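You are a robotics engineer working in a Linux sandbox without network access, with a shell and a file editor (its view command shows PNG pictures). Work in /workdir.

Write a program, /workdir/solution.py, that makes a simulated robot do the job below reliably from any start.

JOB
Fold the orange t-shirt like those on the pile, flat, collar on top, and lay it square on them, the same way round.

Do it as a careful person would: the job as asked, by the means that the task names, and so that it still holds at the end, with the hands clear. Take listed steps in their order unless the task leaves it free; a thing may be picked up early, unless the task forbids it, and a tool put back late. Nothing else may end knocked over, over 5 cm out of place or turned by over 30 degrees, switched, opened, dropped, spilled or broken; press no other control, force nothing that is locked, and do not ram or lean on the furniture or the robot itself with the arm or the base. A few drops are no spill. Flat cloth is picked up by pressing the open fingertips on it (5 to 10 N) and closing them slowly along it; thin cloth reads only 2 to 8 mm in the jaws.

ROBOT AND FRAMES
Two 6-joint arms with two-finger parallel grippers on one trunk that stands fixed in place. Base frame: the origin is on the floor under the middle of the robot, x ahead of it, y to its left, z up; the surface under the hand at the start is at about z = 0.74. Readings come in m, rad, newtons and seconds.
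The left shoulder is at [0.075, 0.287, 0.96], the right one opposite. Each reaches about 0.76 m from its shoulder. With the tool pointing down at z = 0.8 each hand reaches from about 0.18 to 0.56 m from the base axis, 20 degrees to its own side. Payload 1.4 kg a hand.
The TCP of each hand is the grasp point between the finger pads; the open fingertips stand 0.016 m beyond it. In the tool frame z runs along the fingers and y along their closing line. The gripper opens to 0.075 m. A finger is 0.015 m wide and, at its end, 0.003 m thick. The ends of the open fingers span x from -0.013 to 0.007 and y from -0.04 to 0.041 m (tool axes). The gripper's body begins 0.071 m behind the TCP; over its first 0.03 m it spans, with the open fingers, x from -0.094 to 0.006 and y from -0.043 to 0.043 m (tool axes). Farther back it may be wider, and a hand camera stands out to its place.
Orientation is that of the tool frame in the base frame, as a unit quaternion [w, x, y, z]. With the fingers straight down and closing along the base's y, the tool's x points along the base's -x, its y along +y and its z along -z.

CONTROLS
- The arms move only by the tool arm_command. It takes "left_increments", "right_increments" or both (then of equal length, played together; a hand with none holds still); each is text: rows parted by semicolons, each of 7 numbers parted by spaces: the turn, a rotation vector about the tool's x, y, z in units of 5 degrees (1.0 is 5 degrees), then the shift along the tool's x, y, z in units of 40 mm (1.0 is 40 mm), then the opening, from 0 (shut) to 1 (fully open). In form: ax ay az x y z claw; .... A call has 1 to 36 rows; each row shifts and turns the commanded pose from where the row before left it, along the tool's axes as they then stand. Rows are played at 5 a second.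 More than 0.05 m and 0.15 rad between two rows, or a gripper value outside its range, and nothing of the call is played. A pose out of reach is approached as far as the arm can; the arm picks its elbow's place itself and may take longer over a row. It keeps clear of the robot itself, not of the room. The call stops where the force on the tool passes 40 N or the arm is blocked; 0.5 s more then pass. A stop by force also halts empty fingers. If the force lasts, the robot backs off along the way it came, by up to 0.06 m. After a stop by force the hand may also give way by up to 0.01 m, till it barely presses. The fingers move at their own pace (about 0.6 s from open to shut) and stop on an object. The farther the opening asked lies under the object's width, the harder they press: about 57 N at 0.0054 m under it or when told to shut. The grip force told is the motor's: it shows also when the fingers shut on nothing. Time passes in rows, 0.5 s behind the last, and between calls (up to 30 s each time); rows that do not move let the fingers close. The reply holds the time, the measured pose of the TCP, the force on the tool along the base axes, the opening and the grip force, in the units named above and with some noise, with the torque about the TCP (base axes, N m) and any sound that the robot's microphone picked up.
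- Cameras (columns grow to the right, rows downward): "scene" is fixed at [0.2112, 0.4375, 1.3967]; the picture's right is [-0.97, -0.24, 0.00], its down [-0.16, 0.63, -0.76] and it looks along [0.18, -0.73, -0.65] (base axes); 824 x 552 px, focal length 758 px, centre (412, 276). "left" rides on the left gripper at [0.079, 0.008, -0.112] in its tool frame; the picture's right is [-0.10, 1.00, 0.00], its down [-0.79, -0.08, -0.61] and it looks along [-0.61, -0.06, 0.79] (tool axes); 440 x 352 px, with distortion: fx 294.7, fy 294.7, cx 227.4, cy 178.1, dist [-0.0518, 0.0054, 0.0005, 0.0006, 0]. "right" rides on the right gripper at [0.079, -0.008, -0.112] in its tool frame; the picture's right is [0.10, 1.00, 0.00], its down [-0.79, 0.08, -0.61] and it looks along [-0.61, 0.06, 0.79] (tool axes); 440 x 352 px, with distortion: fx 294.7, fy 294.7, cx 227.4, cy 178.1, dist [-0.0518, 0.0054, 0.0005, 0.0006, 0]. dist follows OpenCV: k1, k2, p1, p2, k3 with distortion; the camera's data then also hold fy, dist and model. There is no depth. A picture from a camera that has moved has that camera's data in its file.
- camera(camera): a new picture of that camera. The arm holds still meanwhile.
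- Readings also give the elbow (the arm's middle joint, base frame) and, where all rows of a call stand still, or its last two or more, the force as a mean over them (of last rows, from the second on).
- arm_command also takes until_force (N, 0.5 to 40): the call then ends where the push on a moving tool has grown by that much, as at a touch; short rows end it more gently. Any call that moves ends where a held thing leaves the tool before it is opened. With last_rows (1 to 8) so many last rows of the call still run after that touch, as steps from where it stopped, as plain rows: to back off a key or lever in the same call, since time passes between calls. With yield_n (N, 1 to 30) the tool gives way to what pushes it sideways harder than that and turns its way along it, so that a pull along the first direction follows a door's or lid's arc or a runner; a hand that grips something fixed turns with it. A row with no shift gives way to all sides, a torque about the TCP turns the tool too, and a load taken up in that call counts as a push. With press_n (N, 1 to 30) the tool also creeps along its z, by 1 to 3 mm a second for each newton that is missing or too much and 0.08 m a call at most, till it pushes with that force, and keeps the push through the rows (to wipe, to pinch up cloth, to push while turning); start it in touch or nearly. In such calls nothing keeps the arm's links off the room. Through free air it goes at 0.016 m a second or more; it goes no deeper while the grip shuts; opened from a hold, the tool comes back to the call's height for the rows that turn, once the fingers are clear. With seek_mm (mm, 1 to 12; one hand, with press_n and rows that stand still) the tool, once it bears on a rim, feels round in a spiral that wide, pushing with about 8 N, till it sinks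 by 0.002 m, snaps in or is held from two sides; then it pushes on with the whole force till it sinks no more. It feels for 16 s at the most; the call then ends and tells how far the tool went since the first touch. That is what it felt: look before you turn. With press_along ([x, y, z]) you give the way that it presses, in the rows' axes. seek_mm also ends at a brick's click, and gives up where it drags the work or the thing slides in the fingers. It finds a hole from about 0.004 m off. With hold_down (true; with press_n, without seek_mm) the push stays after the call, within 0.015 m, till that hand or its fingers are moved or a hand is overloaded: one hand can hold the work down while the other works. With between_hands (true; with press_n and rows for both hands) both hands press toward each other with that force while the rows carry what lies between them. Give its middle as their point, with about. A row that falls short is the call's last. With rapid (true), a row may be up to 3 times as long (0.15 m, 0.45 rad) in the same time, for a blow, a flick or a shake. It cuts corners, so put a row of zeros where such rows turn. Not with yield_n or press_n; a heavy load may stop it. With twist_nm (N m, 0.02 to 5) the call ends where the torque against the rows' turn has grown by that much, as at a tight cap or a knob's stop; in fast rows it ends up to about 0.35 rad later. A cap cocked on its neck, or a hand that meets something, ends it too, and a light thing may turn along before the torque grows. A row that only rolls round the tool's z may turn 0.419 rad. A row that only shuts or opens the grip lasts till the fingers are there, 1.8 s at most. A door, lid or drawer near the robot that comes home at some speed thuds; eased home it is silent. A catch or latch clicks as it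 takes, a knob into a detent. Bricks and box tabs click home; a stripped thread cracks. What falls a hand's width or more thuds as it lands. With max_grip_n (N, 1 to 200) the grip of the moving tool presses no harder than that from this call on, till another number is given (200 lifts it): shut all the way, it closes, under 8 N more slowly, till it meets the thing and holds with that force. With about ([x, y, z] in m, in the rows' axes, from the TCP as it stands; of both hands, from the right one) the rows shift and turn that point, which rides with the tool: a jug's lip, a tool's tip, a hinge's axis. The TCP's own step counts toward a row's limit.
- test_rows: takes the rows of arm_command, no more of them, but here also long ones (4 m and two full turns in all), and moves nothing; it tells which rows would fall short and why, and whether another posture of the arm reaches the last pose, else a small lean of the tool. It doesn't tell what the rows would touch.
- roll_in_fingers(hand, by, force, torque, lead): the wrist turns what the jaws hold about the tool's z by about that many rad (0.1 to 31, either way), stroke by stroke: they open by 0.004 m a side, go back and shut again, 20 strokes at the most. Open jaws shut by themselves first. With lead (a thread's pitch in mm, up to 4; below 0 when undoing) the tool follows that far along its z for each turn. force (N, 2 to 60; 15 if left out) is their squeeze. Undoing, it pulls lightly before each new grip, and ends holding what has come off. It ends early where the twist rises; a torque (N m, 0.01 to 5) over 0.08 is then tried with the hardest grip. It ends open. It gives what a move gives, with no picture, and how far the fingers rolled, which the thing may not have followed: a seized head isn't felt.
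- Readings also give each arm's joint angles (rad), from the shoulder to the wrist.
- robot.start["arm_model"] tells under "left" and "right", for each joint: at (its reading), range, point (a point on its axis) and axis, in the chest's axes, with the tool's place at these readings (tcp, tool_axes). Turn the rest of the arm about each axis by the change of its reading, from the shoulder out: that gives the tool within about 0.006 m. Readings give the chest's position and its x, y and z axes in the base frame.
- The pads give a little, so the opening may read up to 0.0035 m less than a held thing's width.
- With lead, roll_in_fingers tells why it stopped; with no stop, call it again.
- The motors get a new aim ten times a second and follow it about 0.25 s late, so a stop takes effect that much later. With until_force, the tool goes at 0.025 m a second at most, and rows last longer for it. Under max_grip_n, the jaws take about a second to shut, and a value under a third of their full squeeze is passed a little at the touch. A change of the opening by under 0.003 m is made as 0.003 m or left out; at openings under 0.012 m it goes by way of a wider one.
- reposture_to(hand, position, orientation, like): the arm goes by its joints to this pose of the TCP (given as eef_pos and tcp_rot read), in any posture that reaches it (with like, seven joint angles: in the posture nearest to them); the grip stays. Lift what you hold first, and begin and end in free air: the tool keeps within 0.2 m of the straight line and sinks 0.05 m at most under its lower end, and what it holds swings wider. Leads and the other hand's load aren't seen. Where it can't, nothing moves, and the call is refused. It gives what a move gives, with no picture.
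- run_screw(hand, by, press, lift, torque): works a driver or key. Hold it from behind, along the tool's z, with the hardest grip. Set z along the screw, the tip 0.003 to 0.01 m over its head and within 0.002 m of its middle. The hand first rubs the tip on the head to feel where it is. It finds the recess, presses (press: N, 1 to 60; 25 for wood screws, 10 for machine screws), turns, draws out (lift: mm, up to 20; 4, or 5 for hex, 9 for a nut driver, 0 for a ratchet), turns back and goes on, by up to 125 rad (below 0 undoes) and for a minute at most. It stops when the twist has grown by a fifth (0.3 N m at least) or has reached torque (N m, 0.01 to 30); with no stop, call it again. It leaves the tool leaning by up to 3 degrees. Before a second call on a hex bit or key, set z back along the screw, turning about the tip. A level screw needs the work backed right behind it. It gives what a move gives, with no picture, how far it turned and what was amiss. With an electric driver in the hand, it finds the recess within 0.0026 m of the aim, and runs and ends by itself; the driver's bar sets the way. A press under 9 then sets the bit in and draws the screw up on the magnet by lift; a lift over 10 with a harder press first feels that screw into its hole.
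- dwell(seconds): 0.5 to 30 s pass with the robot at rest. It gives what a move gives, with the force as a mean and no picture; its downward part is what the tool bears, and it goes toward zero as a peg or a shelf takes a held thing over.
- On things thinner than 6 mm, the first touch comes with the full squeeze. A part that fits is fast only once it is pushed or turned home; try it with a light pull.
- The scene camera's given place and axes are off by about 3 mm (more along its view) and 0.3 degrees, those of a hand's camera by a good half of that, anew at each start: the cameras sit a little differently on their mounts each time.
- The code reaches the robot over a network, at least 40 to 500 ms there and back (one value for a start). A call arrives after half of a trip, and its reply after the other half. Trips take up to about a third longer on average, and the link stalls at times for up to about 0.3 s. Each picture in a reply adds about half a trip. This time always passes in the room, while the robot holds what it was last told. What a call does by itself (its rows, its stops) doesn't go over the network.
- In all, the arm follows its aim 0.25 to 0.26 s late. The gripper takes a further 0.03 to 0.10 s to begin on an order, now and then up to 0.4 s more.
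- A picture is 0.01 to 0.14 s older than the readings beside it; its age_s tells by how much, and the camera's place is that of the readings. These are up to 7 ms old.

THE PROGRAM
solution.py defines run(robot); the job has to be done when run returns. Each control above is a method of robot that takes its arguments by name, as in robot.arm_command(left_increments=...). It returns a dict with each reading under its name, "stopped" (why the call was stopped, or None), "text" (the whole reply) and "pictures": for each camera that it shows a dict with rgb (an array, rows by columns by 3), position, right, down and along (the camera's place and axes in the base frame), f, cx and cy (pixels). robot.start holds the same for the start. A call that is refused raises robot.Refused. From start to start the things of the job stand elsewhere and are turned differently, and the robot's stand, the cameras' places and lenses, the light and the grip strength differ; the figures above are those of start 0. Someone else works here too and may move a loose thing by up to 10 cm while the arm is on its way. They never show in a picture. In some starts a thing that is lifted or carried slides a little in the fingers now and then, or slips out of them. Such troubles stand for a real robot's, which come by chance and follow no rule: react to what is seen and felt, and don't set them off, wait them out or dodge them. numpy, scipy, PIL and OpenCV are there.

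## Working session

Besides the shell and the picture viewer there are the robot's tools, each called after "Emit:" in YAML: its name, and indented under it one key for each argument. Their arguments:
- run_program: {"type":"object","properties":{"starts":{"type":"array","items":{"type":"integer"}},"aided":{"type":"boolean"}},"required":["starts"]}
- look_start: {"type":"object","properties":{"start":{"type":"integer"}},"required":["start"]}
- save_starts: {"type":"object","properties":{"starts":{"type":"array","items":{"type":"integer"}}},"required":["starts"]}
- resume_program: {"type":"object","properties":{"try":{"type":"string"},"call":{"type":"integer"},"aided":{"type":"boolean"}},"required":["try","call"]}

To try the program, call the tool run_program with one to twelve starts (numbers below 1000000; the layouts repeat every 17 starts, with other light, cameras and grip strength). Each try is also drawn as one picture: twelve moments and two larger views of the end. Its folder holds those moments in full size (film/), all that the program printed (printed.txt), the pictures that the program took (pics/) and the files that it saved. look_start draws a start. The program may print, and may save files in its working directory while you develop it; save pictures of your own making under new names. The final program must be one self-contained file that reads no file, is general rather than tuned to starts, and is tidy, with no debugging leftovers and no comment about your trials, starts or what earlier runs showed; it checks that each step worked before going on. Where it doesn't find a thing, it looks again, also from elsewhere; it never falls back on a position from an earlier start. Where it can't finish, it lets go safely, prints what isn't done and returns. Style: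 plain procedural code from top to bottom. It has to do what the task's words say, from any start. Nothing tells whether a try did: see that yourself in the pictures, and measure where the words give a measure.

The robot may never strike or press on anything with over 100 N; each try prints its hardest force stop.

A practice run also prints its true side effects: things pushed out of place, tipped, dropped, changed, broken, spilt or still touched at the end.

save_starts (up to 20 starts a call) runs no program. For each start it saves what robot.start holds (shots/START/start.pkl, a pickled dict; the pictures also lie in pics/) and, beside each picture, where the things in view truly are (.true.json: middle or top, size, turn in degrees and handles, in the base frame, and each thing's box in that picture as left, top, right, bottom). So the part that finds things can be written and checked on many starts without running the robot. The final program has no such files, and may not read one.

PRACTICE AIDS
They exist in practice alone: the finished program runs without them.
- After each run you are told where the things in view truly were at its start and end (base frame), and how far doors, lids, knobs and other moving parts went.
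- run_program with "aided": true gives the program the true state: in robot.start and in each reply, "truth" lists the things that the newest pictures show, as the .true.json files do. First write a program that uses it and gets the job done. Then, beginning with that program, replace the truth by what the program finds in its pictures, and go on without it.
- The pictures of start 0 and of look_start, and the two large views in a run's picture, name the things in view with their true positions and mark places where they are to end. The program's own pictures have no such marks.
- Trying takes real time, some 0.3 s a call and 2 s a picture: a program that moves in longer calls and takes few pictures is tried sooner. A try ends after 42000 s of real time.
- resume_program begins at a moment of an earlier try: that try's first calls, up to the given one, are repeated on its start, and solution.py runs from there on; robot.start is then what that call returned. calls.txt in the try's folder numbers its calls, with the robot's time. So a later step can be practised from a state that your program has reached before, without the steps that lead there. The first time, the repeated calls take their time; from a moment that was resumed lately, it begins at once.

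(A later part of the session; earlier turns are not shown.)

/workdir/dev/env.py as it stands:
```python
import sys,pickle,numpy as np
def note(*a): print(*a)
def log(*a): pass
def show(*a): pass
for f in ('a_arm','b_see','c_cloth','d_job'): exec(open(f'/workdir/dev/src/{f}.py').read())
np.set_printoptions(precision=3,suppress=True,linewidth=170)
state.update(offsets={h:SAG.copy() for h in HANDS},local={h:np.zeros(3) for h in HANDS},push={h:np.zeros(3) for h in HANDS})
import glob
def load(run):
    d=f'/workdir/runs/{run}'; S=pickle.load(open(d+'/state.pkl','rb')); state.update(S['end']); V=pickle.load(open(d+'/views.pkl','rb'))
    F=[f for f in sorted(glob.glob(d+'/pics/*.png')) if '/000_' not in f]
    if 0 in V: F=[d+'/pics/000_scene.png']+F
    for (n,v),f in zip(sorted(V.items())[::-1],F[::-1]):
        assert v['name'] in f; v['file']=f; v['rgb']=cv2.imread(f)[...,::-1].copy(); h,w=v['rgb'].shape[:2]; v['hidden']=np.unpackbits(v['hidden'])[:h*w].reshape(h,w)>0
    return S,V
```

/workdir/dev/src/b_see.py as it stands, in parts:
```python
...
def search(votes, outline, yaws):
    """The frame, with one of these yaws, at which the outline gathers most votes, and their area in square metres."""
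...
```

Emit:
run_program:
  starts: [179,181,182,183,185,186,189,191,192,193,194,195]
  aided: true

```text
start 179: the program ran to its end; ended at 306 s after 121 calls; force stops 0; side effects: none; picture: runs/112_start179/film.png
truly, at the start (base frame, m): orange t-shirt middle [0.447, -0.016, 0.742], its own corners (two of the hem, then the upper outer ends) [[0.176, -0.181, 0.742], [0.2, 0.183, 0.742], [0.591, 0.25, 0.743], [0.556, -0.298, 0.743]], the middle of its top edge [0.67, -0.03, 0.742], 100% lying open; folded blue t-shirt middle [0.502, 0.432, 0.771], turned -68.0 degrees; folded grey t-shirt middle [0.504, 0.435, 0.75], turned -70.0 degrees
truly, at the end (base frame, m): orange t-shirt middle [0.486, 0.439, 0.794], its own corners (two of the hem, then the upper outer ends) [[0.567, 0.509, 0.783], [0.592, 0.464, 0.79], [0.517, 0.502, 0.801], [0.47, 0.418, 0.791]], the middle of its top edge [0.58, 0.496, 0.785], 26% lying open; folded blue t-shirt middle [0.486, 0.45, 0.771], turned -69.0 degrees; folded grey t-shirt middle [0.503, 0.436, 0.75], turned -70.0 degrees
before blue [0, 0] 0 grey [3, 2] -2; after blue [1, 9] 0 grey [3, 2] -2; start blue [0, 0] 0 sep 19 ; [105] off slide 0.012 hang 0.007
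s30 blue [-9, 13] -1 sep 54 ; top 0.823; top 0.819; top 0.816; [121] off pile [-0.008  0.007  2.783] [0.229 0.213]
end blue [-9, 13] -1 [[-112, -99, 40], [101, -99, 49], [88, 107, 62], [-117, 90, 60]] sep 52 top 0.813
The t-shirt lies folded on the pile.

start 181: the program ran to its end; ended at 275 s after 121 calls; force stops 0; side effects: none; picture: runs/112_start181/film.png
truly, at the start (base frame, m): orange t-shirt middle [0.481, -0.057, 0.742], its own corners (two of the hem, then the upper outer ends) [[0.204, -0.212, 0.742], [0.241, 0.151, 0.742], [0.635, 0.203, 0.743], [0.579, -0.343, 0.743]], the middle of its top edge [0.704, -0.08, 0.742], 100% lying open; folded blue t-shirt middle [0.399, 0.404, 0.771], turned -69.0 degrees; folded grey t-shirt middle [0.401, 0.408, 0.75], turned -70.0 degrees
truly, at the end (base frame, m): orange t-shirt middle [0.385, 0.421, 0.793], its own corners (two of the hem, then the upper outer ends) [[0.472, 0.479, 0.79], [0.505, 0.443, 0.794], [0.414, 0.443, 0.789], [0.371, 0.409, 0.786]], the middle of its top edge [0.483, 0.471, 0.788], 28% lying open; folded blue t-shirt middle [0.392, 0.415, 0.771], turned -67.0 degrees; folded grey t-shirt middle [0.399, 0.41, 0.75], turned -70.0 degrees
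before blue [0, 0] 0 grey [3, 3] -1; after blue [-2, 11] 2 grey [2, 6] -1; start blue [0, 0] 0 sep 11 ; [105] off slide -0.002 hang 0.023
s30 blue [-1, 1] 0 sep 47 ; top 0.825; top 0.822; top 0.816; [121] off pile [-0.001  0.013  1.837] [0.229 0.212]
end blue [-1, 1] 0 [[-113, -84, 56], [111, -92, 40], [95, 111, 52], [-114, 105, 49]] sep 49 top 0.812
The t-shirt lies folded on the pile.

start 182: the program ran to its end; ended at 247 s after 122 calls; force stops 0; side effects: none; picture: runs/112_start182/film.png
truly, at the start (base frame, m): orange t-shirt middle [0.462, -0.022, 0.742], its own corners (two of the hem, then the upper outer ends) [[0.199, -0.201, 0.742], [0.205, 0.164, 0.743], [0.593, 0.25, 0.743], [0.584, -0.299, 0.743]], the middle of its top edge [0.686, -0.026, 0.742], 100% lying open; folded blue t-shirt middle [0.442, 0.472, 0.771], turned -91.0 degrees; folded grey t-shirt middle [0.442, 0.472, 0.75], turned -93.0 degrees
truly, at the end (base frame, m): orange t-shirt middle [0.433, 0.476, 0.791], its own corners (two of the hem, then the upper outer ends) [[0.538, 0.503, 0.79], [0.546, 0.452, 0.792], [0.468, 0.439, 0.79], [0.425, 0.464, 0.799]], the middle of its top edge [0.55, 0.48, 0.787], 29% lying open; folded blue t-shirt middle [0.438, 0.497, 0.771], turned -91.0 degrees
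before blue [0, 0] 0 grey [0, 0] -2; after blue [1, 10] 0 grey [0, 1] -2; start blue [0, 0] 0 sep 18 ; [106] off slide 0.017 hang 0.012
s30 blue [-5, 15] 0 sep 52 ; top 0.82; top 0.819; top 0.813; [122] off pile [-0.009  0.    -3.17 ] [0.226 0.219]
end blue [-5, 15] 0 [[-118, -93, 46], [77, -139, 24], [102, 90, 64], [-117, 93, 52]] sep 52 top 0.813
The t-shirt lies folded on the pile.

start 183: the program ran to its end; ended at 289 s after 149 calls; force stops 0; side effects: none; picture: runs/112_start183/film.png
truly, at the start (base frame, m): orange t-shirt middle [0.542, -0.135, 0.742], its own corners (two of the hem, then the upper outer ends) [[0.253, -0.266, 0.742], [0.321, 0.093, 0.743], [0.717, 0.111, 0.742], [0.615, -0.428, 0.743]], the middle of its top edge [0.762, -0.177, 0.742], 100% lying open; folded blue t-shirt middle [0.427, 0.36, 0.771], turned -117.0 degrees; folded grey t-shirt middle [0.428, 0.365, 0.75], turned -118.0 degrees
truly, at the end (base frame, m): orange t-shirt middle [0.418, 0.364, 0.793], its own corners (two of the hem, then the upper outer ends) [[0.488, 0.311, 0.79], [0.474, 0.275, 0.791], [0.466, 0.409, 0.795], [0.422, 0.37, 0.786]], the middle of its top edge [0.532, 0.324, 0.79], 28% lying open; folded blue t-shirt middle [0.431, 0.367, 0.771], turned -117.0 degrees; folded grey t-shirt middle [0.428, 0.366, 0.75], turned -118.0 degrees
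before blue [0, 0] 0 grey [-1, 5] -1; after blue [0, 8] 0 grey [-2, 6] -1; start blue [0, 0] 0 sep 23 ; Trying again: the left hand has not got all layers of the shirt.
after blue [0, 8] 0 grey [-2, 6] -1; start blue [0, 0] 0 sep 24 ; [133] off slide 0.0 hang 0.004
s30 blue [0, 0] 0 sep 37 ; top 0.826; top 0.821; top 0.819; [149] off pile [-0.002 -0.004  2.403] [0.223 0.22 ]
end blue [0, 0] 0 [[-126, -96, 44], [75, -131, 16], [99, 105, 53], [-104, 86, 48]] sep 39 top 0.819
The t-shirt lies folded on the pile.

start 185: the program ran to its end; ended at 255 s after 120 calls; force stops 0; side effects: none; picture: runs/112_start185/film.png
truly, at the start (base frame, m): orange t-shirt middle [0.493, -0.005, 0.742], its own corners (two of the hem, then the upper outer ends) [[0.231, -0.184, 0.742], [0.236, 0.181, 0.743], [0.624, 0.267, 0.743], [0.616, -0.281, 0.743]], the middle of its top edge [0.717, -0.008, 0.742], 100% lying open; folded blue t-shirt middle [0.515, 0.451, 0.771], turned -72.0 degrees; folded grey t-shirt middle [0.517, 0.458, 0.75], turned -74.0 degrees
truly, at the end (base frame, m): orange t-shirt middle [0.489, 0.451, 0.793], its own corners (two of the hem, then the upper outer ends) [[0.599, 0.505, 0.794], [0.612, 0.49, 0.795], [0.499, 0.527, 0.795], [0.519, 0.422, 0.79]], the middle of its top edge [0.59, 0.478, 0.8], 25% lying open; folded blue t-shirt middle [0.512, 0.457, 0.771], turned -71.0 degrees
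before blue [0, 0] 0 grey [4, 6] -2; after blue [-1, 7] 1 grey [4, 8] -1; start blue [0, 0] 0 sep 22 ; [104] off slide -0.001 hang 0.003
s30 blue [0, 0] 0 sep 27 ; top 0.828; top 0.82; top 0.815; [120] off pile [-0.02   0.006  0.668] [0.233 0.196]
end blue [0, 0] 0 [[-134, -91, 53], [109, -91, 43], [66, 101, 63], [-122, 88, 44]] sep 20 top 0.816
The t-shirt lies folded on the pile.

start 186: the program ran to its end; ended at 250 s after 125 calls; force stops 0; side effects: none; picture: runs/112_start186/film.png
truly, at the start (base frame, m): orange t-shirt middle [0.457, -0.112, 0.742], its own corners (two of the hem, then the upper outer ends) [[0.193, -0.289, 0.742], [0.201, 0.075, 0.742], [0.589, 0.159, 0.743], [0.578, -0.389, 0.742]], the middle of its top edge [0.681, -0.117, 0.742], 100% lying open; folded blue t-shirt middle [0.356, 0.334, 0.771], turned -98.0 degrees; folded grey t-shirt middle [0.357, 0.328, 0.75], turned -100.0 degrees
truly, at the end (base frame, m): orange t-shirt middle [0.35, 0.341, 0.795], its own corners (two of the hem, then the upper outer ends) [[0.467, 0.352, 0.783], [0.451, 0.316, 0.8], [0.387, 0.355, 0.789], [0.334, 0.318, 0.797]], the middle of its top edge [0.454, 0.328, 0.797], 25% lying open; folded blue t-shirt middle [0.358, 0.339, 0.771], turned -99.0 degrees; folded grey t-shirt middle [0.357, 0.329, 0.75], turned -100.0 degrees
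before blue [0, 0] 0 grey [2, -6] -2; after blue [1, 5] -1 grey [2, -5] -2; start blue [0, 0] 0 sep 25 ; [109] off slide 0.003 hang 0.008
s30 blue [0, 0] 0 sep 45 ; top 0.827; top 0.827; top 0.826; [125] off pile [-0.002 -0.004  1.402] [0.218 0.211]
end blue [0, 0] 0 [[-101, -102, 57], [91, -104, 52], [96, 95, 50], [-105, 89, 45]] sep 43 top 0.821
The t-shirt lies folded on the pile.

start 189: the program ran to its end; ended at 271 s after 122 calls; force stops 0; side effects: none; picture: runs/112_start189/film.png
truly, at the start (base frame, m): orange t-shirt middle [0.436, -0.041, 0.742], its own corners (two of the hem, then the upper outer ends) [[0.176, -0.223, 0.742], [0.177, 0.142, 0.743], [0.563, 0.233, 0.743], [0.562, -0.316, 0.743]], the middle of its top edge [0.66, -0.042, 0.742], 100% lying open; folded blue t-shirt middle [0.388, 0.411, 0.771], turned -61.0 degrees; folded grey t-shirt middle [0.388, 0.412, 0.75], turned -63.0 degrees
truly, at the end (base frame, m): orange t-shirt middle [0.379, 0.413, 0.794], its own corners (two of the hem, then the upper outer ends) [[0.468, 0.477, 0.789], [0.478, 0.452, 0.79], [0.399, 0.487, 0.806], [0.386, 0.388, 0.799]], the middle of its top edge [0.465, 0.481, 0.792], 26% lying open; folded blue t-shirt middle [0.386, 0.42, 0.771], turned -62.0 degrees; folded grey t-shirt middle [0.388, 0.414, 0.75], turned -63.0 degrees
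before blue [0, 0] 0 grey [0, 1] -2; after blue [3, 9] -1 grey [1, 3] -2; start blue [0, 0] 0 sep 19 ; [106] off slide 0.002 hang -0.002
s30 blue [0, 0] 0 sep 31 ; top 0.829; top 0.824; top 0.822; [122] off pile [-0.005 -0.001  0.836] [0.231 0.203]
end blue [0, 0] 0 [[-123, -97, 51], [100, -103, 52], [94, 94, 58], [-109, 83, 54]] sep 27 top 0.818
The t-shirt lies folded on the pile.

start 191: the program ran to its end; ended at 336 s after 166 calls; force stops 0; side effects: none; picture: runs/112_start191/film.png
truly, at the start (base frame, m): orange t-shirt middle [0.507, 0.004, 0.742], its own corners (two of the hem, then the upper outer ends) [[0.251, -0.184, 0.742], [0.243, 0.18, 0.743], [0.628, 0.281, 0.743], [0.64, -0.268, 0.743]], the middle of its top edge [0.731, 0.009, 0.742], 100% lying open
truly, at the end (base frame, m): orange t-shirt middle [0.447, 0.533, 0.795], its own corners (two of the hem, then the upper outer ends) [[0.556, 0.564, 0.792], [0.55, 0.546, 0.793], [0.461, 0.562, 0.802], [0.428, 0.514, 0.798]], the middle of its top edge [0.556, 0.534, 0.801], 25% lying open; folded blue t-shirt middle [0.451, 0.533, 0.771], turned -88.0 degrees; folded grey t-shirt middle [0.453, 0.531, 0.75], turned -88.0 degrees
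Trying again: the left hand has no hold of the shirt.
before blue [0, 0] 0 grey [3, 3] -1; after blue [1, 6] -1 grey [3, 4] -1; start blue [0, 0] 0 sep 21 ; [150] off slide 0.003 hang -0.002
s30 blue [0, 0] 0 sep 21 ; top 0.826; top 0.822; top 0.819; [166] off pile [-0.006  0.002 -3.859] [0.227 0.201]
end blue [0, 0] 0 [[-113, -88, 47], [110, -98, 54], [104, 80, 55], [-103, 88, 60]] sep 19 top 0.817
The t-shirt lies folded on the pile.

start 192: the program ran to its end; ended at 311 s after 124 calls; force stops 0; side effects: none; picture: runs/112_start192/film.png
truly, at the start (base frame, m): orange t-shirt middle [0.437, -0.114, 0.742], its own corners (two of the hem, then the upper outer ends) [[0.185, -0.307, 0.742], [0.17, 0.058, 0.742], [0.552, 0.166, 0.743], [0.575, -0.383, 0.743]], the middle of its top edge [0.661, -0.105, 0.742], 100% lying open; folded blue t-shirt middle [0.362, 0.375, 0.771], turned -90.0 degrees; folded grey t-shirt middle [0.362, 0.376, 0.75], turned -92.0 degrees
truly, at the end (base frame, m): orange t-shirt middle [0.363, 0.382, 0.794], its own corners (two of the hem, then the upper outer ends) [[0.476, 0.41, 0.792], [0.464, 0.376, 0.791], [0.433, 0.424, 0.799], [0.348, 0.349, 0.801]], the middle of its top edge [0.481, 0.369, 0.789], 25% lying open; folded blue t-shirt middle [0.365, 0.384, 0.771], turned -91.0 degrees; folded grey t-shirt middle [0.363, 0.377, 0.75], turned -92.0 degrees
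before blue [0, 0] 0 grey [0, 1] -2; after blue [3, 8] -1 grey [1, 2] -2; start blue [0, 0] 0 sep 18 ; [108] off slide 0.003 hang 0.007
s30 blue [0, 1] 0 sep 33 ; top 0.82; top 0.819; top 0.82; [124] off pile [ 0.001 -0.004 -2.166] [0.229 0.197]
end blue [0, 1] 0 [[-120, -86, 47], [98, -107, 45], [102, 92, 48], [-104, 93, 53]] sep 36 top 0.819
The t-shirt lies folded on the pile.

start 193: the program ran to its end; ended at 256 s after 135 calls; force stops 0; side effects: none; picture: runs/112_start193/film.png
truly, at the start (base frame, m): orange t-shirt middle [0.501, -0.103, 0.742], its own corners (two of the hem, then the upper outer ends) [[0.242, -0.287, 0.742], [0.24, 0.078, 0.743], [0.626, 0.172, 0.743], [0.629, -0.377, 0.743]], the middle of its top edge [0.725, -0.102, 0.742], 100% lying open; folded blue t-shirt middle [0.526, 0.375, 0.771], turned -115.0 degrees; folded grey t-shirt middle [0.527, 0.379, 0.75], turned -116.0 degrees
truly, at the end (base frame, m): orange t-shirt middle [0.524, 0.384, 0.795], its own corners (two of the hem, then the upper outer ends) [[0.636, 0.354, 0.783], [0.619, 0.343, 0.79], [0.566, 0.4, 0.801], [0.491, 0.369, 0.8]], the middle of its top edge [0.62, 0.327, 0.793], 25% lying open; folded blue t-shirt middle [0.53, 0.381, 0.771], turned -116.0 degrees; folded grey t-shirt middle [0.527, 0.38, 0.75], turned -116.0 degrees
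before blue [0, 0] 0 grey [-1, 4] -1; after blue [1, 7] -1 grey [-1, 5] -1; start blue [0, 0] 0 sep 16 ; Trying again: the left hand has not got all layers of the shirt.
after blue [1, 7] -1 grey [-1, 5] -1; start blue [0, 0] 0 sep 18 ; [119] off slide 0.001 hang 0.005
s30 blue [0, 0] 0 sep 25 ; top 0.837; top 0.836; top 0.829; [135] off pile [-0.006 -0.003 -5.371] [0.221 0.196]
end blue [0, 0] 0 [[-121, -83, 46], [90, -102, 56], [93, 86, 43], [-107, 94, 54]] sep 21 top 0.818
The t-shirt lies folded on the pile.

start 194: the program ran to its end; ended at 265 s after 134 calls; force stops 0; side effects: none; picture: runs/112_start194/film.png
truly, at the start (base frame, m): orange t-shirt middle [0.456, -0.009, 0.742], its own corners (two of the hem, then the upper outer ends) [[0.211, -0.21, 0.742], [0.183, 0.154, 0.742], [0.562, 0.275, 0.743], [0.603, -0.273, 0.743]], the middle of its top edge [0.679, 0.008, 0.742], 100% lying open; folded blue t-shirt middle [0.435, 0.427, 0.771], turned -89.0 degrees; folded grey t-shirt middle [0.435, 0.429, 0.75], turned -90.0 degrees
truly, at the end (base frame, m): orange t-shirt middle [0.431, 0.444, 0.793], its own corners (two of the hem, then the upper outer ends) [[0.532, 0.47, 0.79], [0.549, 0.431, 0.798], [0.471, 0.499, 0.801], [0.417, 0.43, 0.798]], the middle of its top edge [0.541, 0.455, 0.789], 25% lying open; folded blue t-shirt middle [0.439, 0.446, 0.771], turned -90.0 degrees; folded grey t-shirt middle [0.437, 0.436, 0.75], turned -90.0 degrees
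before blue [0, 0] 0 grey [0, 2] -1; after blue [4, 18] -1 grey [2, 9] -1; start blue [0, 0] 0 sep 23 ; Trying again: the left hand has not got all layers of the shirt.
after blue [4, 18] -1 grey [2, 9] -1; start blue [0, 0] 0 sep 25 ; [118] off slide -0.006 hang 0.002
s30 blue [0, 1] 0 sep 40 ; top 0.828; top 0.826; top 0.818; [134] off pile [-0.006  0.001  2.168] [0.224 0.204]
end blue [0, 1] 0 [[-112, -104, 61], [111, -96, 43], [89, 99, 64], [-107, 84, 43]] sep 43 top 0.818
The t-shirt lies folded on the pile.

start 195: the program ran to its end; ended at 284 s after 137 calls; force stops 0; side effects: none; picture: runs/112_start195/film.png
truly, at the start (base frame, m): orange t-shirt middle [0.452, -0.016, 0.742], its own corners (two of the hem, then the upper outer ends) [[0.175, -0.171, 0.742], [0.212, 0.192, 0.742], [0.606, 0.244, 0.742], [0.55, -0.302, 0.742]], the middle of its top edge [0.675, -0.039, 0.742], 100% lying open; folded blue t-shirt middle [0.303, 0.45, 0.771], turned -76.0 degrees; folded grey t-shirt middle [0.306, 0.457, 0.75], turned -77.0 degrees
truly, at the end (base frame, m): orange t-shirt middle [0.302, 0.464, 0.794], its own corners (two of the hem, then the upper outer ends) [[0.402, 0.496, 0.792], [0.41, 0.49, 0.79], [0.332, 0.536, 0.803], [0.296, 0.44, 0.798]], the middle of its top edge [0.418, 0.49, 0.79], 25% lying open; folded blue t-shirt middle [0.299, 0.471, 0.771], turned -76.0 degrees; folded grey t-shirt middle [0.306, 0.46, 0.75], turned -77.0 degrees
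before blue [0, 0] 0 grey [5, 6] -1; after blue [3, 14] -1 grey [5, 9] -1; start blue [0, 0] 0 sep 14 ; Trying again: the left hand has not got all layers of the shirt.
after blue [3, 14] -1 grey [5, 9] -1; start blue [0, 0] 0 sep 15 ; [121] off slide 0.007 hang 0.002
s30 blue [-2, 8] 1 sep 15 ; top 0.821; top 0.819; top 0.816; [137] off pile [ 0.002 -0.003  0.738] [0.224 0.196]
end blue [-2, 8] 1 [[-105, -90, 51], [114, -94, 52], [106, 91, 50], [-108, 89, 57]] sep 10 top 0.816
The t-shirt lies folded on the pile.
```

```bash
cd /workdir/dev && python3 fin2.py /tmp/f.png 380 '112*'; grep -h "## place" ../runs/112*/log.txt | cut -c10-14 | tr '\n' ' '; echo; for d in ../runs/112*; do echo $d $(grep -h "## gap" $d/log.txt); done
```

```text
0.865 0.853 0.907 0.814 0.851 0.787 0.852 0.772 0.92 0.907 0.836 0.7 0.851 0.68 0.826 0.875 0.769 0.916 0.892 0.775 0.852 0.864 0.782 0.984 0.876 0.787 0.792 0.801 0.666 0.902 0.864 0.775 0.782 0.675 0.7 0.789 0.724 0.776 0.634 0.783 0.813 0.75 0.801 0.702 
../runs/112_start179 ## gap 0.0065
../runs/112_start181 ## gap 0.0077
../runs/112_start182 ## gap 0.0064
../runs/112_start183 ## gap 0.0042 ## gap 0.0064
../runs/112_start185 ## gap 0.0081
../runs/112_start186 ## gap 0.008
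../runs/112_start189 ## gap 0.0066
../runs/112_start191 ## gap 0.0073
../runs/112_start192 ## gap 0.007
../runs/112_start193 ## gap 0.0051 ## gap 0.007
../runs/112_start194 ## gap 0.0048 ## gap 0.0067
../runs/112_start195 ## gap 0.0038 ## gap 0.0066
```

View /tmp/f.png

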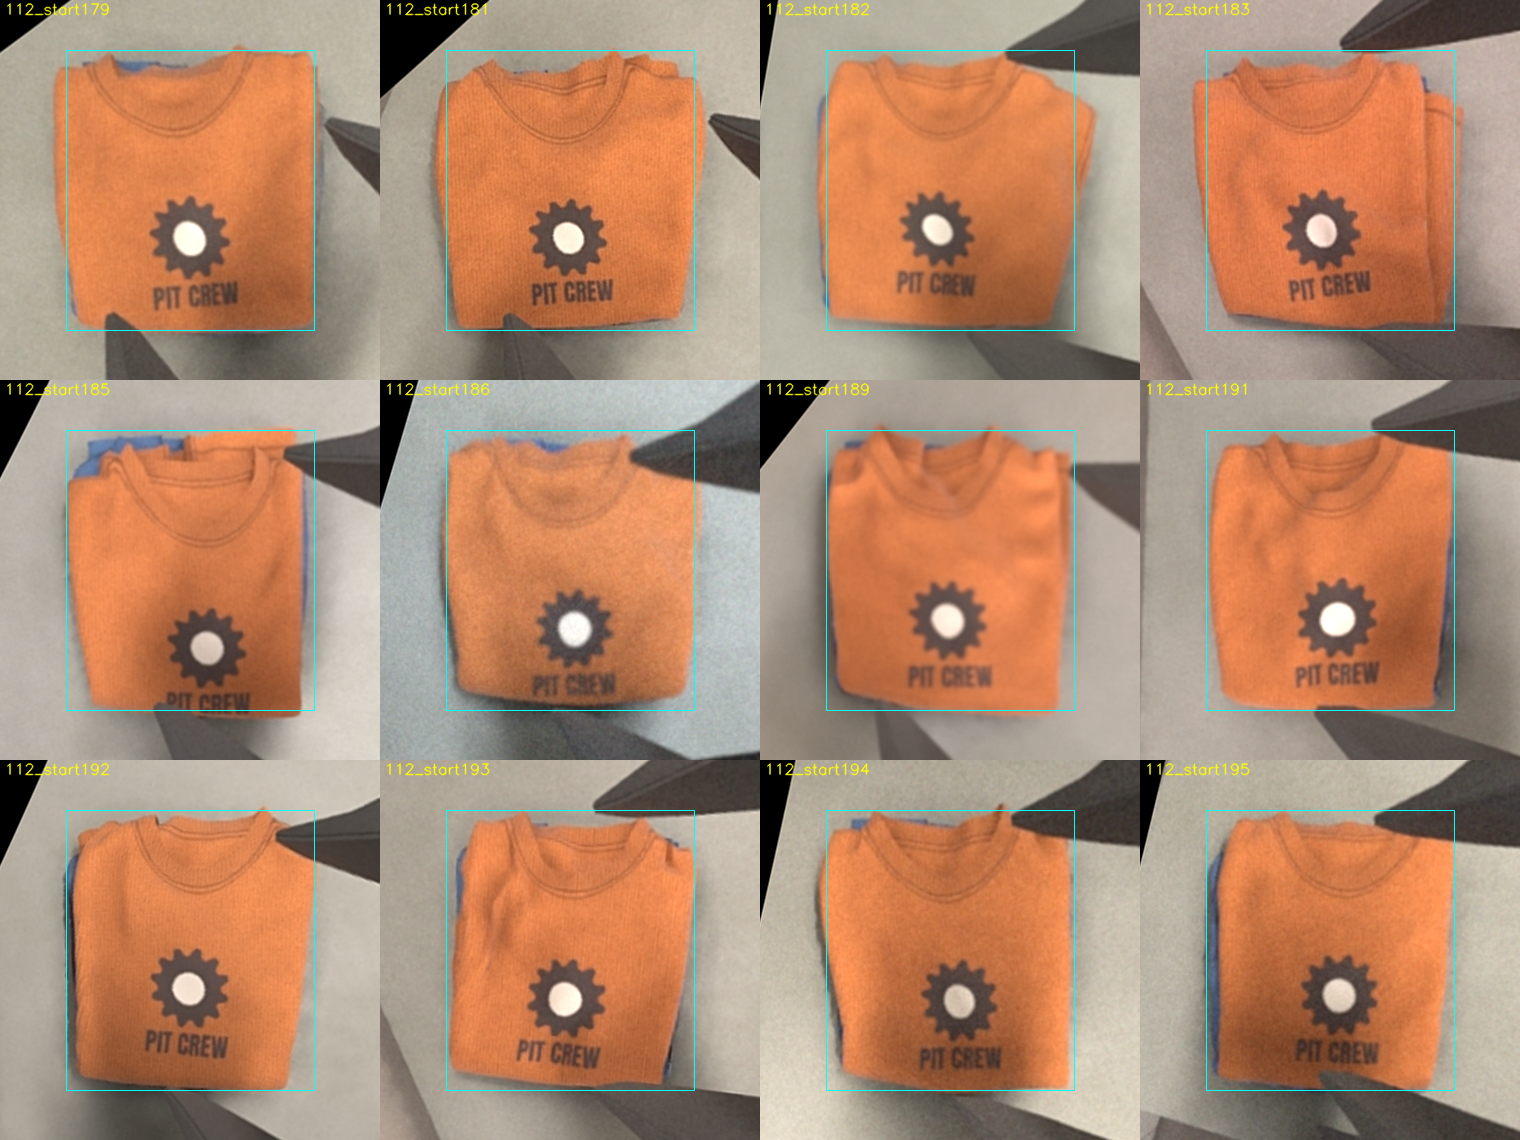

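```bash
cd /workdir/runs && for r in 08{0,1,2,3,4,5,6,7,8,9} 090 091 093; do n=$(ls -d ${r}_* 2>/dev/null| wc -l); [ $n -gt 3 ] && echo $r n=$n retries=$(cat ${r}_*/printed.txt | grep -c "not got all") gaps $(grep -h "## gap" ${r}_*/log.txt 2>/dev/null| cut -c12-14 | tr '\n' ' ') sep $(grep -h "TELL end" ${r}_*/log.txt 2>/dev/null | sed 's/.*sep \([0-9]*\).*/\1/' | tr '\n' ' '); done; for n in 183 193 194 195 189; do echo $n; grep -A22 "TELL start" 112_start$n/log.txt | grep -v "##.place" | grep -E "TELL start|touch|pinch<|## gap" | cut -c1-170; grep "pinch left" 112_start$n/log.txt | tail -2; done
```

```text
080 n=5 retries=0 gaps sep
084 n=6 retries=0 gaps sep
088 n=12 retries=0 gaps sep
089 n=12 retries=0 gaps 71 74 7 62 7 63 81 74 63 62 78 7 sep 52 40 39 24 74 70 101 28 31 59 52 91
090 n=12 retries=0 gaps 68 76 69 73 62 72 68 63 78 73 9 sep 23 37 40 28 43 31 18 8 43 47 18
091 n=12 retries=0 gaps sep
093 n=12 retries=0 gaps sep
183
TELL start blue [0, 0] 0 [[-55, -372, 27], [169, -364, 5], [163, -197, 2], [-62, -193, 21]] sep 23 top 0.78
[113] pinch<draw_on_pile<attempt t=216.1 w=1346 n=3 l tip=[0.392 0.158 0.743] err=[-4.  4.  9.] F=[ 1.  3. 16.] gap=0.0746 gf=0
   touch left 2.7 0.004
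[114] pinch<draw_on_pile<attempt t=218.5 w=1413 n=9 l tip=[0.377 0.126 0.747] err=[-4.  6. 10.] F=[-0.  3. 22.] gap=0.0045 gf=50
## gap 0.0042
TELL start blue [0, 0] 0 [[-55, -370, 28], [170, -366, 5], [165, -198, 2], [-55, -193, 26]] sep 24 top 0.791
[127] pinch<draw_on_pile<attempt t=243.8 w=1557 n=3 l tip=[0.387 0.152 0.745] err=[-5.  5. 11.] F=[ 2.  4. 22.] gap=0.0742 gf=0
   touch left 4.2 0.004
[128] pinch<draw_on_pile<attempt t=246.7 w=1610 n=9 l tip=[0.372 0.121 0.747] err=[-3.  8. 10.] F=[-0.  4. 20.] gap=0.0074 gf=20
## gap 0.0064
   pinch left [0.383 0.129] change 0 lean -2.0 tilt 0.0
   pinch left [0.38  0.122] change 0 lean -0.0 tilt 0.0
193
TELL start blue [0, 0] 0 [[-117, -375, 11], [114, -356, 8], [109, -190, 4], [-114, -193, 13]] sep 16 top 0.782
[99] pinch<draw_on_pile<attempt t=188.7 w=1244 n=4 l tip=[0.453 0.19  0.743] err=[-5.  2. 10.] F=[ 3.  2. 17.] gap=0.0748 gf=0
   touch left 2.2 0.004
[100] pinch<draw_on_pile<attempt t=191.1 w=1306 n=9 l tip=[0.438 0.163 0.746] err=[-3.  8. 13.] F=[ 2.  2. 25.] gap=0.0062 gf=30
## gap 0.0051
TELL start blue [0, 0] 0 [[-119, -367, 10], [115, -359, 7], [105, -190, 2], [-97, -187, 10]] sep 18 top 0.791
[113] pinch<draw_on_pile<attempt t=212.2 w=1466 n=4 l tip=[0.451 0.186 0.745] err=[-4.  3. 12.] F=[ 3.  2. 19.] gap=0.0745 gf=0
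   touch left 4.2 0.004
[114] pinch<draw_on_pile<attempt t=214.6 w=1515 n=9 l tip=[0.436 0.161 0.745] err=[-1. 10. 10.] F=[ 4.  1. 20.] gap=0.0073 gf=25
## gap 0.007
   pinch left [0.433 0.159] change 0 lean -2.0 tilt 0.0
   pinch left [0.433 0.154] change 0 lean -0.0 tilt 0.0
194
TELL start blue [0, 0] 0 [[-136, -345, 12], [99, -352, 1], [112, -187, 3], [-113, -153, 15]] sep 23 top 0.778
[98] pinch<draw_on_pile<attempt t=193.6 w=1300 n=3 l tip=[0.469 0.267 0.743] err=[-4.  1.  6.] F=[-1.  2.  9.] gap=0.0749 gf=0
   touch left 0.8 0.004
[99] pinch<draw_on_pile<attempt t=196.1 w=1369 n=9 l tip=[0.464 0.232 0.744] err=[-4.  3. 11.] F=[-0.  4. 18.] gap=0.0064 gf=18
## gap 0.0048
TELL start blue [0, 0] 0 [[-133, -339, 12], [78, -371, 21], [109, -179, 12], [-100, -151, 14]] sep 25 top 0.783
[112] pinch<draw_on_pile<attempt t=218.1 w=1509 n=3 l tip=[0.471 0.26  0.745] err=[-6.  1.  9.] F=[-2.  2. 14.] gap=0.0746 gf=0
   touch left 2.5 0.004
[113] pinch<draw_on_pile<attempt t=220.5 w=1567 n=9 l tip=[0.467 0.227 0.745] err=[-5.  5. 11.] F=[ 3.  3. 21.] gap=0.0077 gf=26
## gap 0.0067
   pinch left [0.456 0.231] change 0 lean -2.0 tilt -0.0
   pinch left [0.462 0.225] change 0 lean -0.0 tilt 0.0
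195
TELL start blue [0, 0] 0 [[-92, -363, 13], [118, -356, 8], [114, -174, 2], [-103, -185, 19]] sep 14 top 0.781
[101] pinch<draw_on_pile<attempt t=209.4 w=1385 n=3 l tip=[0.361 0.296 0.741] err=[-6. -1.  7.] F=[-1.  3. 16.] gap=0.0748 gf=0
   touch left 0.6 0.004
[102] pinch<draw_on_pile<attempt t=211.9 w=1447 n=9 l tip=[0.37  0.265 0.744] err=[-9.  3.  8.] F=[-1.  5. 23.] gap=0.0039 gf=52
## gap 0.0038
TELL start blue [0, 0] 0 [[-93, -357, 10], [119, -355, 6], [109, -171, 1], [-94, -179, 22]] sep 15 top 0.784
[115] pinch<draw_on_pile<attempt t=237.6 w=1583 n=3 l tip=[0.367 0.287 0.742] err=[-8. -3.  8.] F=[-1.  4. 20.] gap=0.0746 gf=0
   touch left 2.0 0.004
[116] pinch<draw_on_pile<attempt t=240.1 w=1629 n=9 l tip=[0.376 0.257 0.745] err=[-8.  3.  8.] F=[ 1.  4. 18.] gap=0.007 gf=23
## gap 0.0066
   pinch left [0.377 0.261] change 0 lean -2.0 tilt -0.0
   pinch left [0.382 0.253] change 0 lean -0.0 tilt 0.0
189
TELL start blue [0, 0] 0 [[-119, -360, 19], [111, -356, 10], [114, -190, 3], [-111, -182, 23]] sep 19 top 0.782
[100] pinch<draw_on_pile<attempt t=217.7 w=1426 n=3 l tip=[0.498 0.263 0.744] err=[-4. -0.  8.] F=[-3.  1.  9.] gap=0.0749 gf=0
   touch left 1.8 0.004
[101] pinch<draw_on_pile<attempt t=220.3 w=1482 n=9 l tip=[0.511 0.233 0.745] err=[-7.  4. 13.] F=[-4.  4. 15.] gap=0.0072 gf=14
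## gap 0.0066
   pinch left [0.624 0.047] change -361 lean -0.0 tilt -42.0
   pinch left [0.513 0.23 ] change 0 lean -2.0 tilt 0.0
```

```bash
cd /workdir/dev && diff old/src_093/c_cloth.py src/c_cloth.py; diff old/src_093/b_see.py src/b_see.py; diff old/src_093/d_job.py src/d_job.py | grep -c '^[<>]'; diff old/src_090/d_job.py old/src_093/d_job.py | grep '^[<>]' | cut -c1-150; cat t64.py; cat mont.py; ls ../runs/112_start195/pics | grep png | tr '\n' ' '
```

```text
35
<     spots = placed(np.mgrid[-0.07:-0.035:0.005, -0.015:0.016:0.005].reshape(2, -1).T, frame)
>     spots = placed(np.mgrid[-0.065:-0.012:0.005, -0.015:0.016:0.005].reshape(2, -1).T, frame)
<             if found["match"] > 0.35 and max(shares) > 0.25:
>             if found["match"] > 0.35 and max(shares) > 0.15:
< def slide_of(pile):
<     """How far to the left of its known place the left hand's camera sees the pile's top shirt, by its left edge."""
<     view, beyond = take_view("left"), np.arange(-0.03, 0.06, 0.0005)
<     spots = np.stack(np.meshgrid(np.arange(0, 0.051, 0.01), pile["outline"][1, 1] - 0.005 + beyond, indexing="ij"), -1)
<     where, shown = pixels_of(view, np.dstack([placed(spots, pile["frame"]), np.full(spots.shape[:2], PILE_TOP)]))
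<     votes = np.where(blue(view["rgb"]), 1, orange(view["rgb"]) - 1)[where] * shown
<     return max(0.0, np.median(beyond[votes.cumsum(1).argmax(1)]))
> def shortfall(pile):
>     """How much farther the held shirt has to be drawn: it may hang over the pile, or have dragged its top shirt."""
>     view, half, steps = take_view("left"), pile["outline"][1, 1], np.arange(-0.035, 0.055, 0.0005)
> 
>     def edge_beyond(side, votes):
>         spots = np.stack(np.meshgrid(np.arange(0, 0.051, 0.01), side * (half + steps), indexing="ij"), -1)
>         where, shown = pixels_of(view, np.dstack([placed(spots, pile["frame"]), np.full(spots.shape[:2], PILE_TOP)]))
>         return np.median(steps[(votes[where] * shown).cumsum(1).argmax(1)])
> 
>     held = orange(view["rgb"])
>     dragged = edge_beyond(1, np.where(blue(view["rgb"]), 1, held - 1)) + 0.005
>     hanging = edge_beyond(-1, 2 * held - 1) - 0.011
>     note("off", "slide", round(dragged, 3), "hang", round(hanging, 3)); tell("s30", None)  #D
>     return min(0.65 * max(dragged, 0) + 0.75 * max(hanging, 0), 0.024)
<     under; so the shirt trails the hand a little aslant. If the pile's top shirt slides along, this one follows it
<     part of the way.
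>     under; so the shirt trails the hand a little aslant. It is set right only once it lies nearly flat, when it no
>     longer drags the shirt under it.
<     line = held[0] - 0.018 - 0.025 * wrapped(frame[2] - place[2])
>     line = held[0] - 0.015 - 0.025 * wrapped(frame[2] - place[2])
<         along = np.interp(across, [start[1] + 0.015, start[1] + 0.08, 0, 0.07], [start[0], line, line, held[0] - 0.006])
>         along = np.interp(across, [start[1] + 0.015, start[1] + 0.08, 0, 0.07], [start[0], line, line, held[0] - 0.003])
<     for stage in (((54, -0.009, 14), (48, -0.008, 11), (40, -0.006, 6), (30, -0.001, 0)),
<                   ((18, 0.003, 0), (8, 0.004, 0), (2, 0.004, 0))):
<         pivot = 0.85 * slide_of(pile) - half
<         note("off" if len(stage) == 3 else "first", "slide", round((pivot + half) / 0.85, 3)); tell("high" if len(stage) == 4 else "s30", None)  #D
<         lay = [goal(pivot + drawn + radius * np.cos(np.radians(slope)), 0.045 + radius * np.sin(np.radians(slope)), lean)
<                for slope, drawn, lean in stage]
<         move(plan({"left": lay}, firm), 0.006)
<     tip, axes, _ = lay[-1]
> 
>     def lay(slope, drawn, lean=0):
>         out, height = radius * heading(slope)[:2]
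>         return goal(drawn - half + out, 0.045 + height, lean)
> 
>     move(plan({"left": [lay(54, -0.009, 14), lay(48, -0.008, 11), lay(40, -0.006, 6), lay(30, -0.001)]}, firm), 0.006)
>     farther = shortfall(pile)
>     down = [lay(18, 0.003 + 0.5 * farther), lay(8, 0.004 + farther), lay(2, 0.004 + farther)]
>     move(plan({"left": down}, firm), 0.006)
>     tip, axes, _ = down[-1]
# t63.py out runs... : the shirt just after the half fold (right camera), cropped
from env import *
import json
ims=[]
for d in [k for a in sys.argv[2:] for k in sorted(glob.glob('/workdir/runs/'+a))]:
    f=sorted(glob.glob(d+'/pics/*_left.png'))[-6]; im=cv2.imread(f); m=orange(im[...,::-1].copy()); ys,xs=np.nonzero(m); cx,cy=int(np.median(xs)),int(np.median(ys))
    im=np.pad(im,((100,100),(100,100),(0,0)))[cy:cy+200,cx:cx+200]; im=cv2.resize(im,None,fx=2,fy=2,interpolation=cv2.INTER_CUBIC)
    im=np.clip(im*(235.0/np.percentile(im,98)),0,255).astype('u1'); cv2.putText(im,d[-12:],(4,14),0,0.5,(255,255,0),1,cv2.LINE_AA); ims.append(im)
rows=[np.hstack(ims[i:i+4]) for i in range(0,len(ims),4)]; W=max(r.shape[1] for r in rows)
cv2.imwrite(sys.argv[1],np.vstack([np.pad(r,((0,0),(0,W-r.shape[1]),(0,0))) for r in rows]))
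import sys,cv2,numpy as np,glob,os
# mont.py out cols height files...
out,cols,H=sys.argv[1],int(sys.argv[2]),int(sys.argv[3]); ims=[]
for f in sys.argv[4:]:
    im=cv2.imread(f); im=cv2.resize(im,(round(im.shape[1]*H/im.shape[0]),H),interpolation=cv2.INTER_AREA if H<im.shape[0] else cv2.INTER_CUBIC)
    cv2.putText(im,os.path.basename(f)[:-4],(4,16),0,0.55,(0,255,255),1,cv2.LINE_AA); ims.append(im)
rows=[np.hstack(ims[i:i+cols]) for i in range(0,len(ims),cols)]
W=max(r.shape[1] for r in rows)
cv2.imwrite(out,np.vstack([np.pad(r,((0,0),(0,W-r.shape[1]),(0,0))) for r in rows]))
000_left.png 000_right.png 000_scene.png 004_left.png 006_left.png 010_right.png 013_right.png 017_left.png 019_left.png 025_right.png 032_left.png 043_left.png 047_right.png 050_scene.png 054_left.png 060_right.png 071_left.png 075_right.png 078_scene.png 081_left.png 082_right.png 094_left.png 097_right.png 100_scene.png 102_left.png 105_left.png 110_left.png 119_left.png 122_left.png 124_left.png 127_left.png 138_left.png 140_left.png 144_left.png 152_left.png 156_left.png 163_left.png 166_left.png 170_left.png 
```

```bash
cd /workdir/dev && cat > t71.py <<'E'
from env import *
import re,pickle
# hover picture before the first draw pinch
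fs=[]
for d in [k for a in sys.argv[1:] for k in sorted(glob.glob('/workdir/runs/'+a))]:
    L=[l for l in open(d+'/log.txt') if ' camera ' in l]; P=[f for f in sorted(glob.glob(d+'/pics/*.png')) if '/000_' not in f]
    k=[i for i,l in enumerate(L) if 'draw_on_pile' in l][0]; fs+=[P[k-2],P[k]]
print(*fs)
E
python3 mont.py /tmp/m.png 4 320 $(python3 t71.py 112_start183 112_start193 112_start194 112_start195 112_start185 112_start186)
```

```text
(no output)
```

View /tmp/m.png

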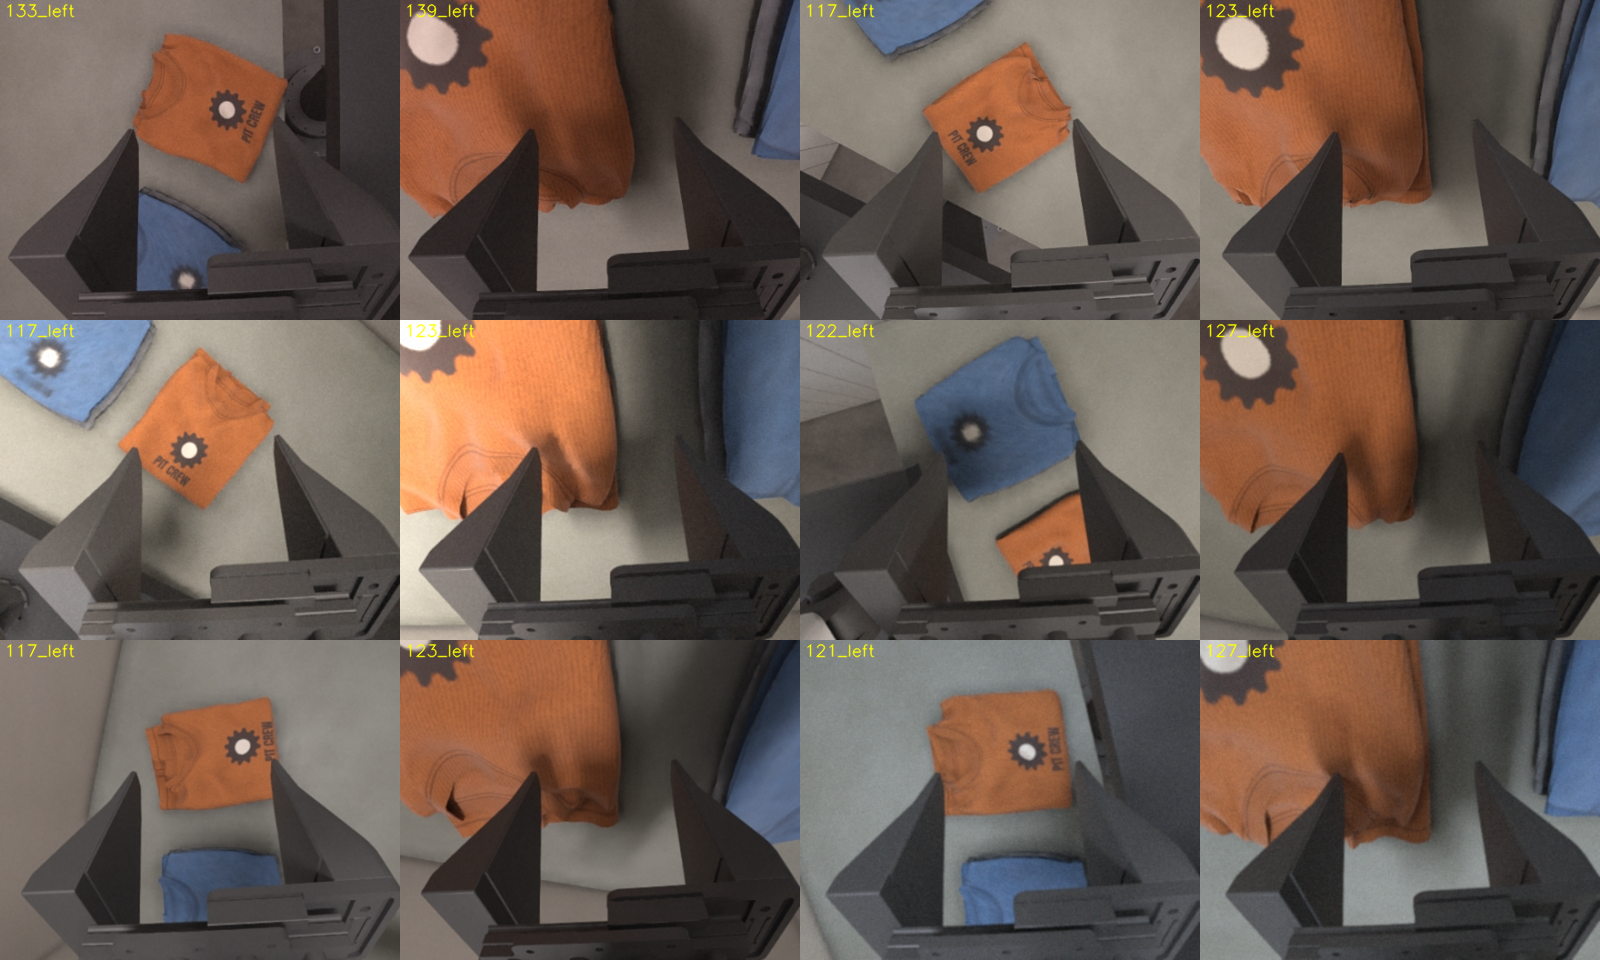

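```bash
cd /workdir/dev && cat > t72.py <<'E'
from env import *
import re,json
R=[]
for d in [k for a in sys.argv[1:] for k in sorted(glob.glob('/workdir/runs/'+a))]:
    try: L=open(d+'/log.txt').read().split('\n')
    except Exception: continue
    k=[i for i,l in enumerate(L) if 'pinch<draw_on_pile' in l and 'n=9' in l]
    if not k: continue
    l=L[k[0]]; g=lambda n,l=l:np.array(re.search(n+r'=\[(.*?)\]',l)[1].split(),float)
    nx=[x for x in L[k[0]+1:] if 'tip=' in x][0]; st=[x for x in L[:k[0]] if x.startswith('TELL start')]; t=[x for x in L[:k[0]] if 'touch' in x][-1]; pv=[x for x in L[:k[0]] if 'tip=' in x][-1]
    tip=g('tip'); R.append([int(d.split('/')[-1][:3]),int(d.split('start')[1]),int(d.split('start')[1])%17,np.hypot(tip[0]-.06,tip[1]-.3)*1e3,float(t.split()[2])*10,g('F',pv)[2],tip[2]*1e3-740,*g('err'),g('F')[2],float(re.search(r'gap=(\S+)',l)[1])*1e4,float(l.split('gf=')[1]),float(re.search(r'gap=(\S+)',nx)[1])*1e4,float(nx.split('gf=')[1])])
R=np.array(R); R=R[np.argsort(R[:,-2])]
print(' run    n  lay dist touch  F0  tipz  ex   ey   ez   Fz  gap   gf  gap2  gf2')
for r in R: print(*[f'{k:4.0f}' for k in r])
print(np.corrcoef(R[:,3:].T)[-2].round(2))
E
python3 t72.py '088*' '089*' '090*' '112*'
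```

```text
 run    n  lay dist touch  F0  tipz  ex   ey   ez   Fz  gap   gf  gap2  gf2
 112  195    8  312    6   16    4   -9    3    8   23   39   52   38   52
 112  183   13  362   27   16    7   -4    6   10   22   45   50   42   50
 112  194    7  410    8    9    4   -4    3   11   18   64   18   48   56
 112  193    6  402   22   17    6   -3    8   13   25   62   30   51   59
  90  143    7  402   14   14    5   -7    5   13   22   67   33   62   32
  89  129   10  436  -17   15    4   -6    6   17   22   64   43   62   43
  89  135   16  370   12   13    5   -6    7    8   17   64   44   62   43
  89  134   15  536   10    6    5    0    1   16   20   65   25   63   22
  89  131   12  371   11   13    4   -8    7   12   20   71   22   63   17
  90  146   10  420    0   10    4   -3    7   14   20   68   18   63   16
 112  182   12  383   12   13    4   -6    4   14   23   72   23   64   18
 112  179    9  545    2    3    6   -4    2   16   19   72   19   65   16
 112  189    2  456   18    9    5   -7    4   13   15   72   14   66   11
  90  138    2  459    1    9    3   -7    3   14   21   76   18   68   16
  90  145    9  549  -25   12    4   -1    0   19   25   71   19   68   18
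  90  141    5  373    5   13    5   -5    6    9   22   70   23   69   22
 112  192    5  367    7   11    4   -6    7   10   20   78   23   70   18
  89  137    1  375   14   13    5   -6    9   10   20   72   24   70   22
  89  130   11  422   17   13    2   -8    2   13   21   75   22   70   19
  89  128    9  562    0    8    7    0    0   17   21   73   19   70   18
  89  126    7  387  -31   16    1   -5    5   12   26   80   21   71   17
  90  144    8  327  -41   20    1   -9    1   10   26   82   26   72   21
  90  148   12  368   14   15    4   -5    9   12   23   74   53   73   52
 112  191    4  406    2   13    5   -7    4   13   22   82   18   73   12
  90  142    6  407   23   14    5   -5    9   13   21   81   20   73   15
  89  127    8  313  -33   21    1   -9    1   10   27   86   18   74   14
  89  133   14  419   20   12    4   -4    6   14   22   78   55   74   54
  90  139    3  458   21   11    3   -4    8   15   22   84   21   76   17
 112  181   11  430    5   12    3   -7    3   16   22   87   23   77   18
  90  147   11  425   22   14    3   -9    2   14   22   83   25   78   22
  89  136    0  375    8    9    4   -3    6   11   19   79   40   78   40
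 112  186   16  356  -22   20    4   -7    6   10   22   80   46   80   47
  89  132   13  383    7   10    4   -2    7   12   21   84   43   81   41
 112  185   15  546   13   12    5   -1    1   20   25   86   23   81   20
  90  149   13  374   18   12    6   -3   10   12   20   90   50   90   50
[ 0.12 -0.13 -0.04 -0.24  0.09  0.1   0.24  0.08  0.94 -0.07  1.   -0.31]
```

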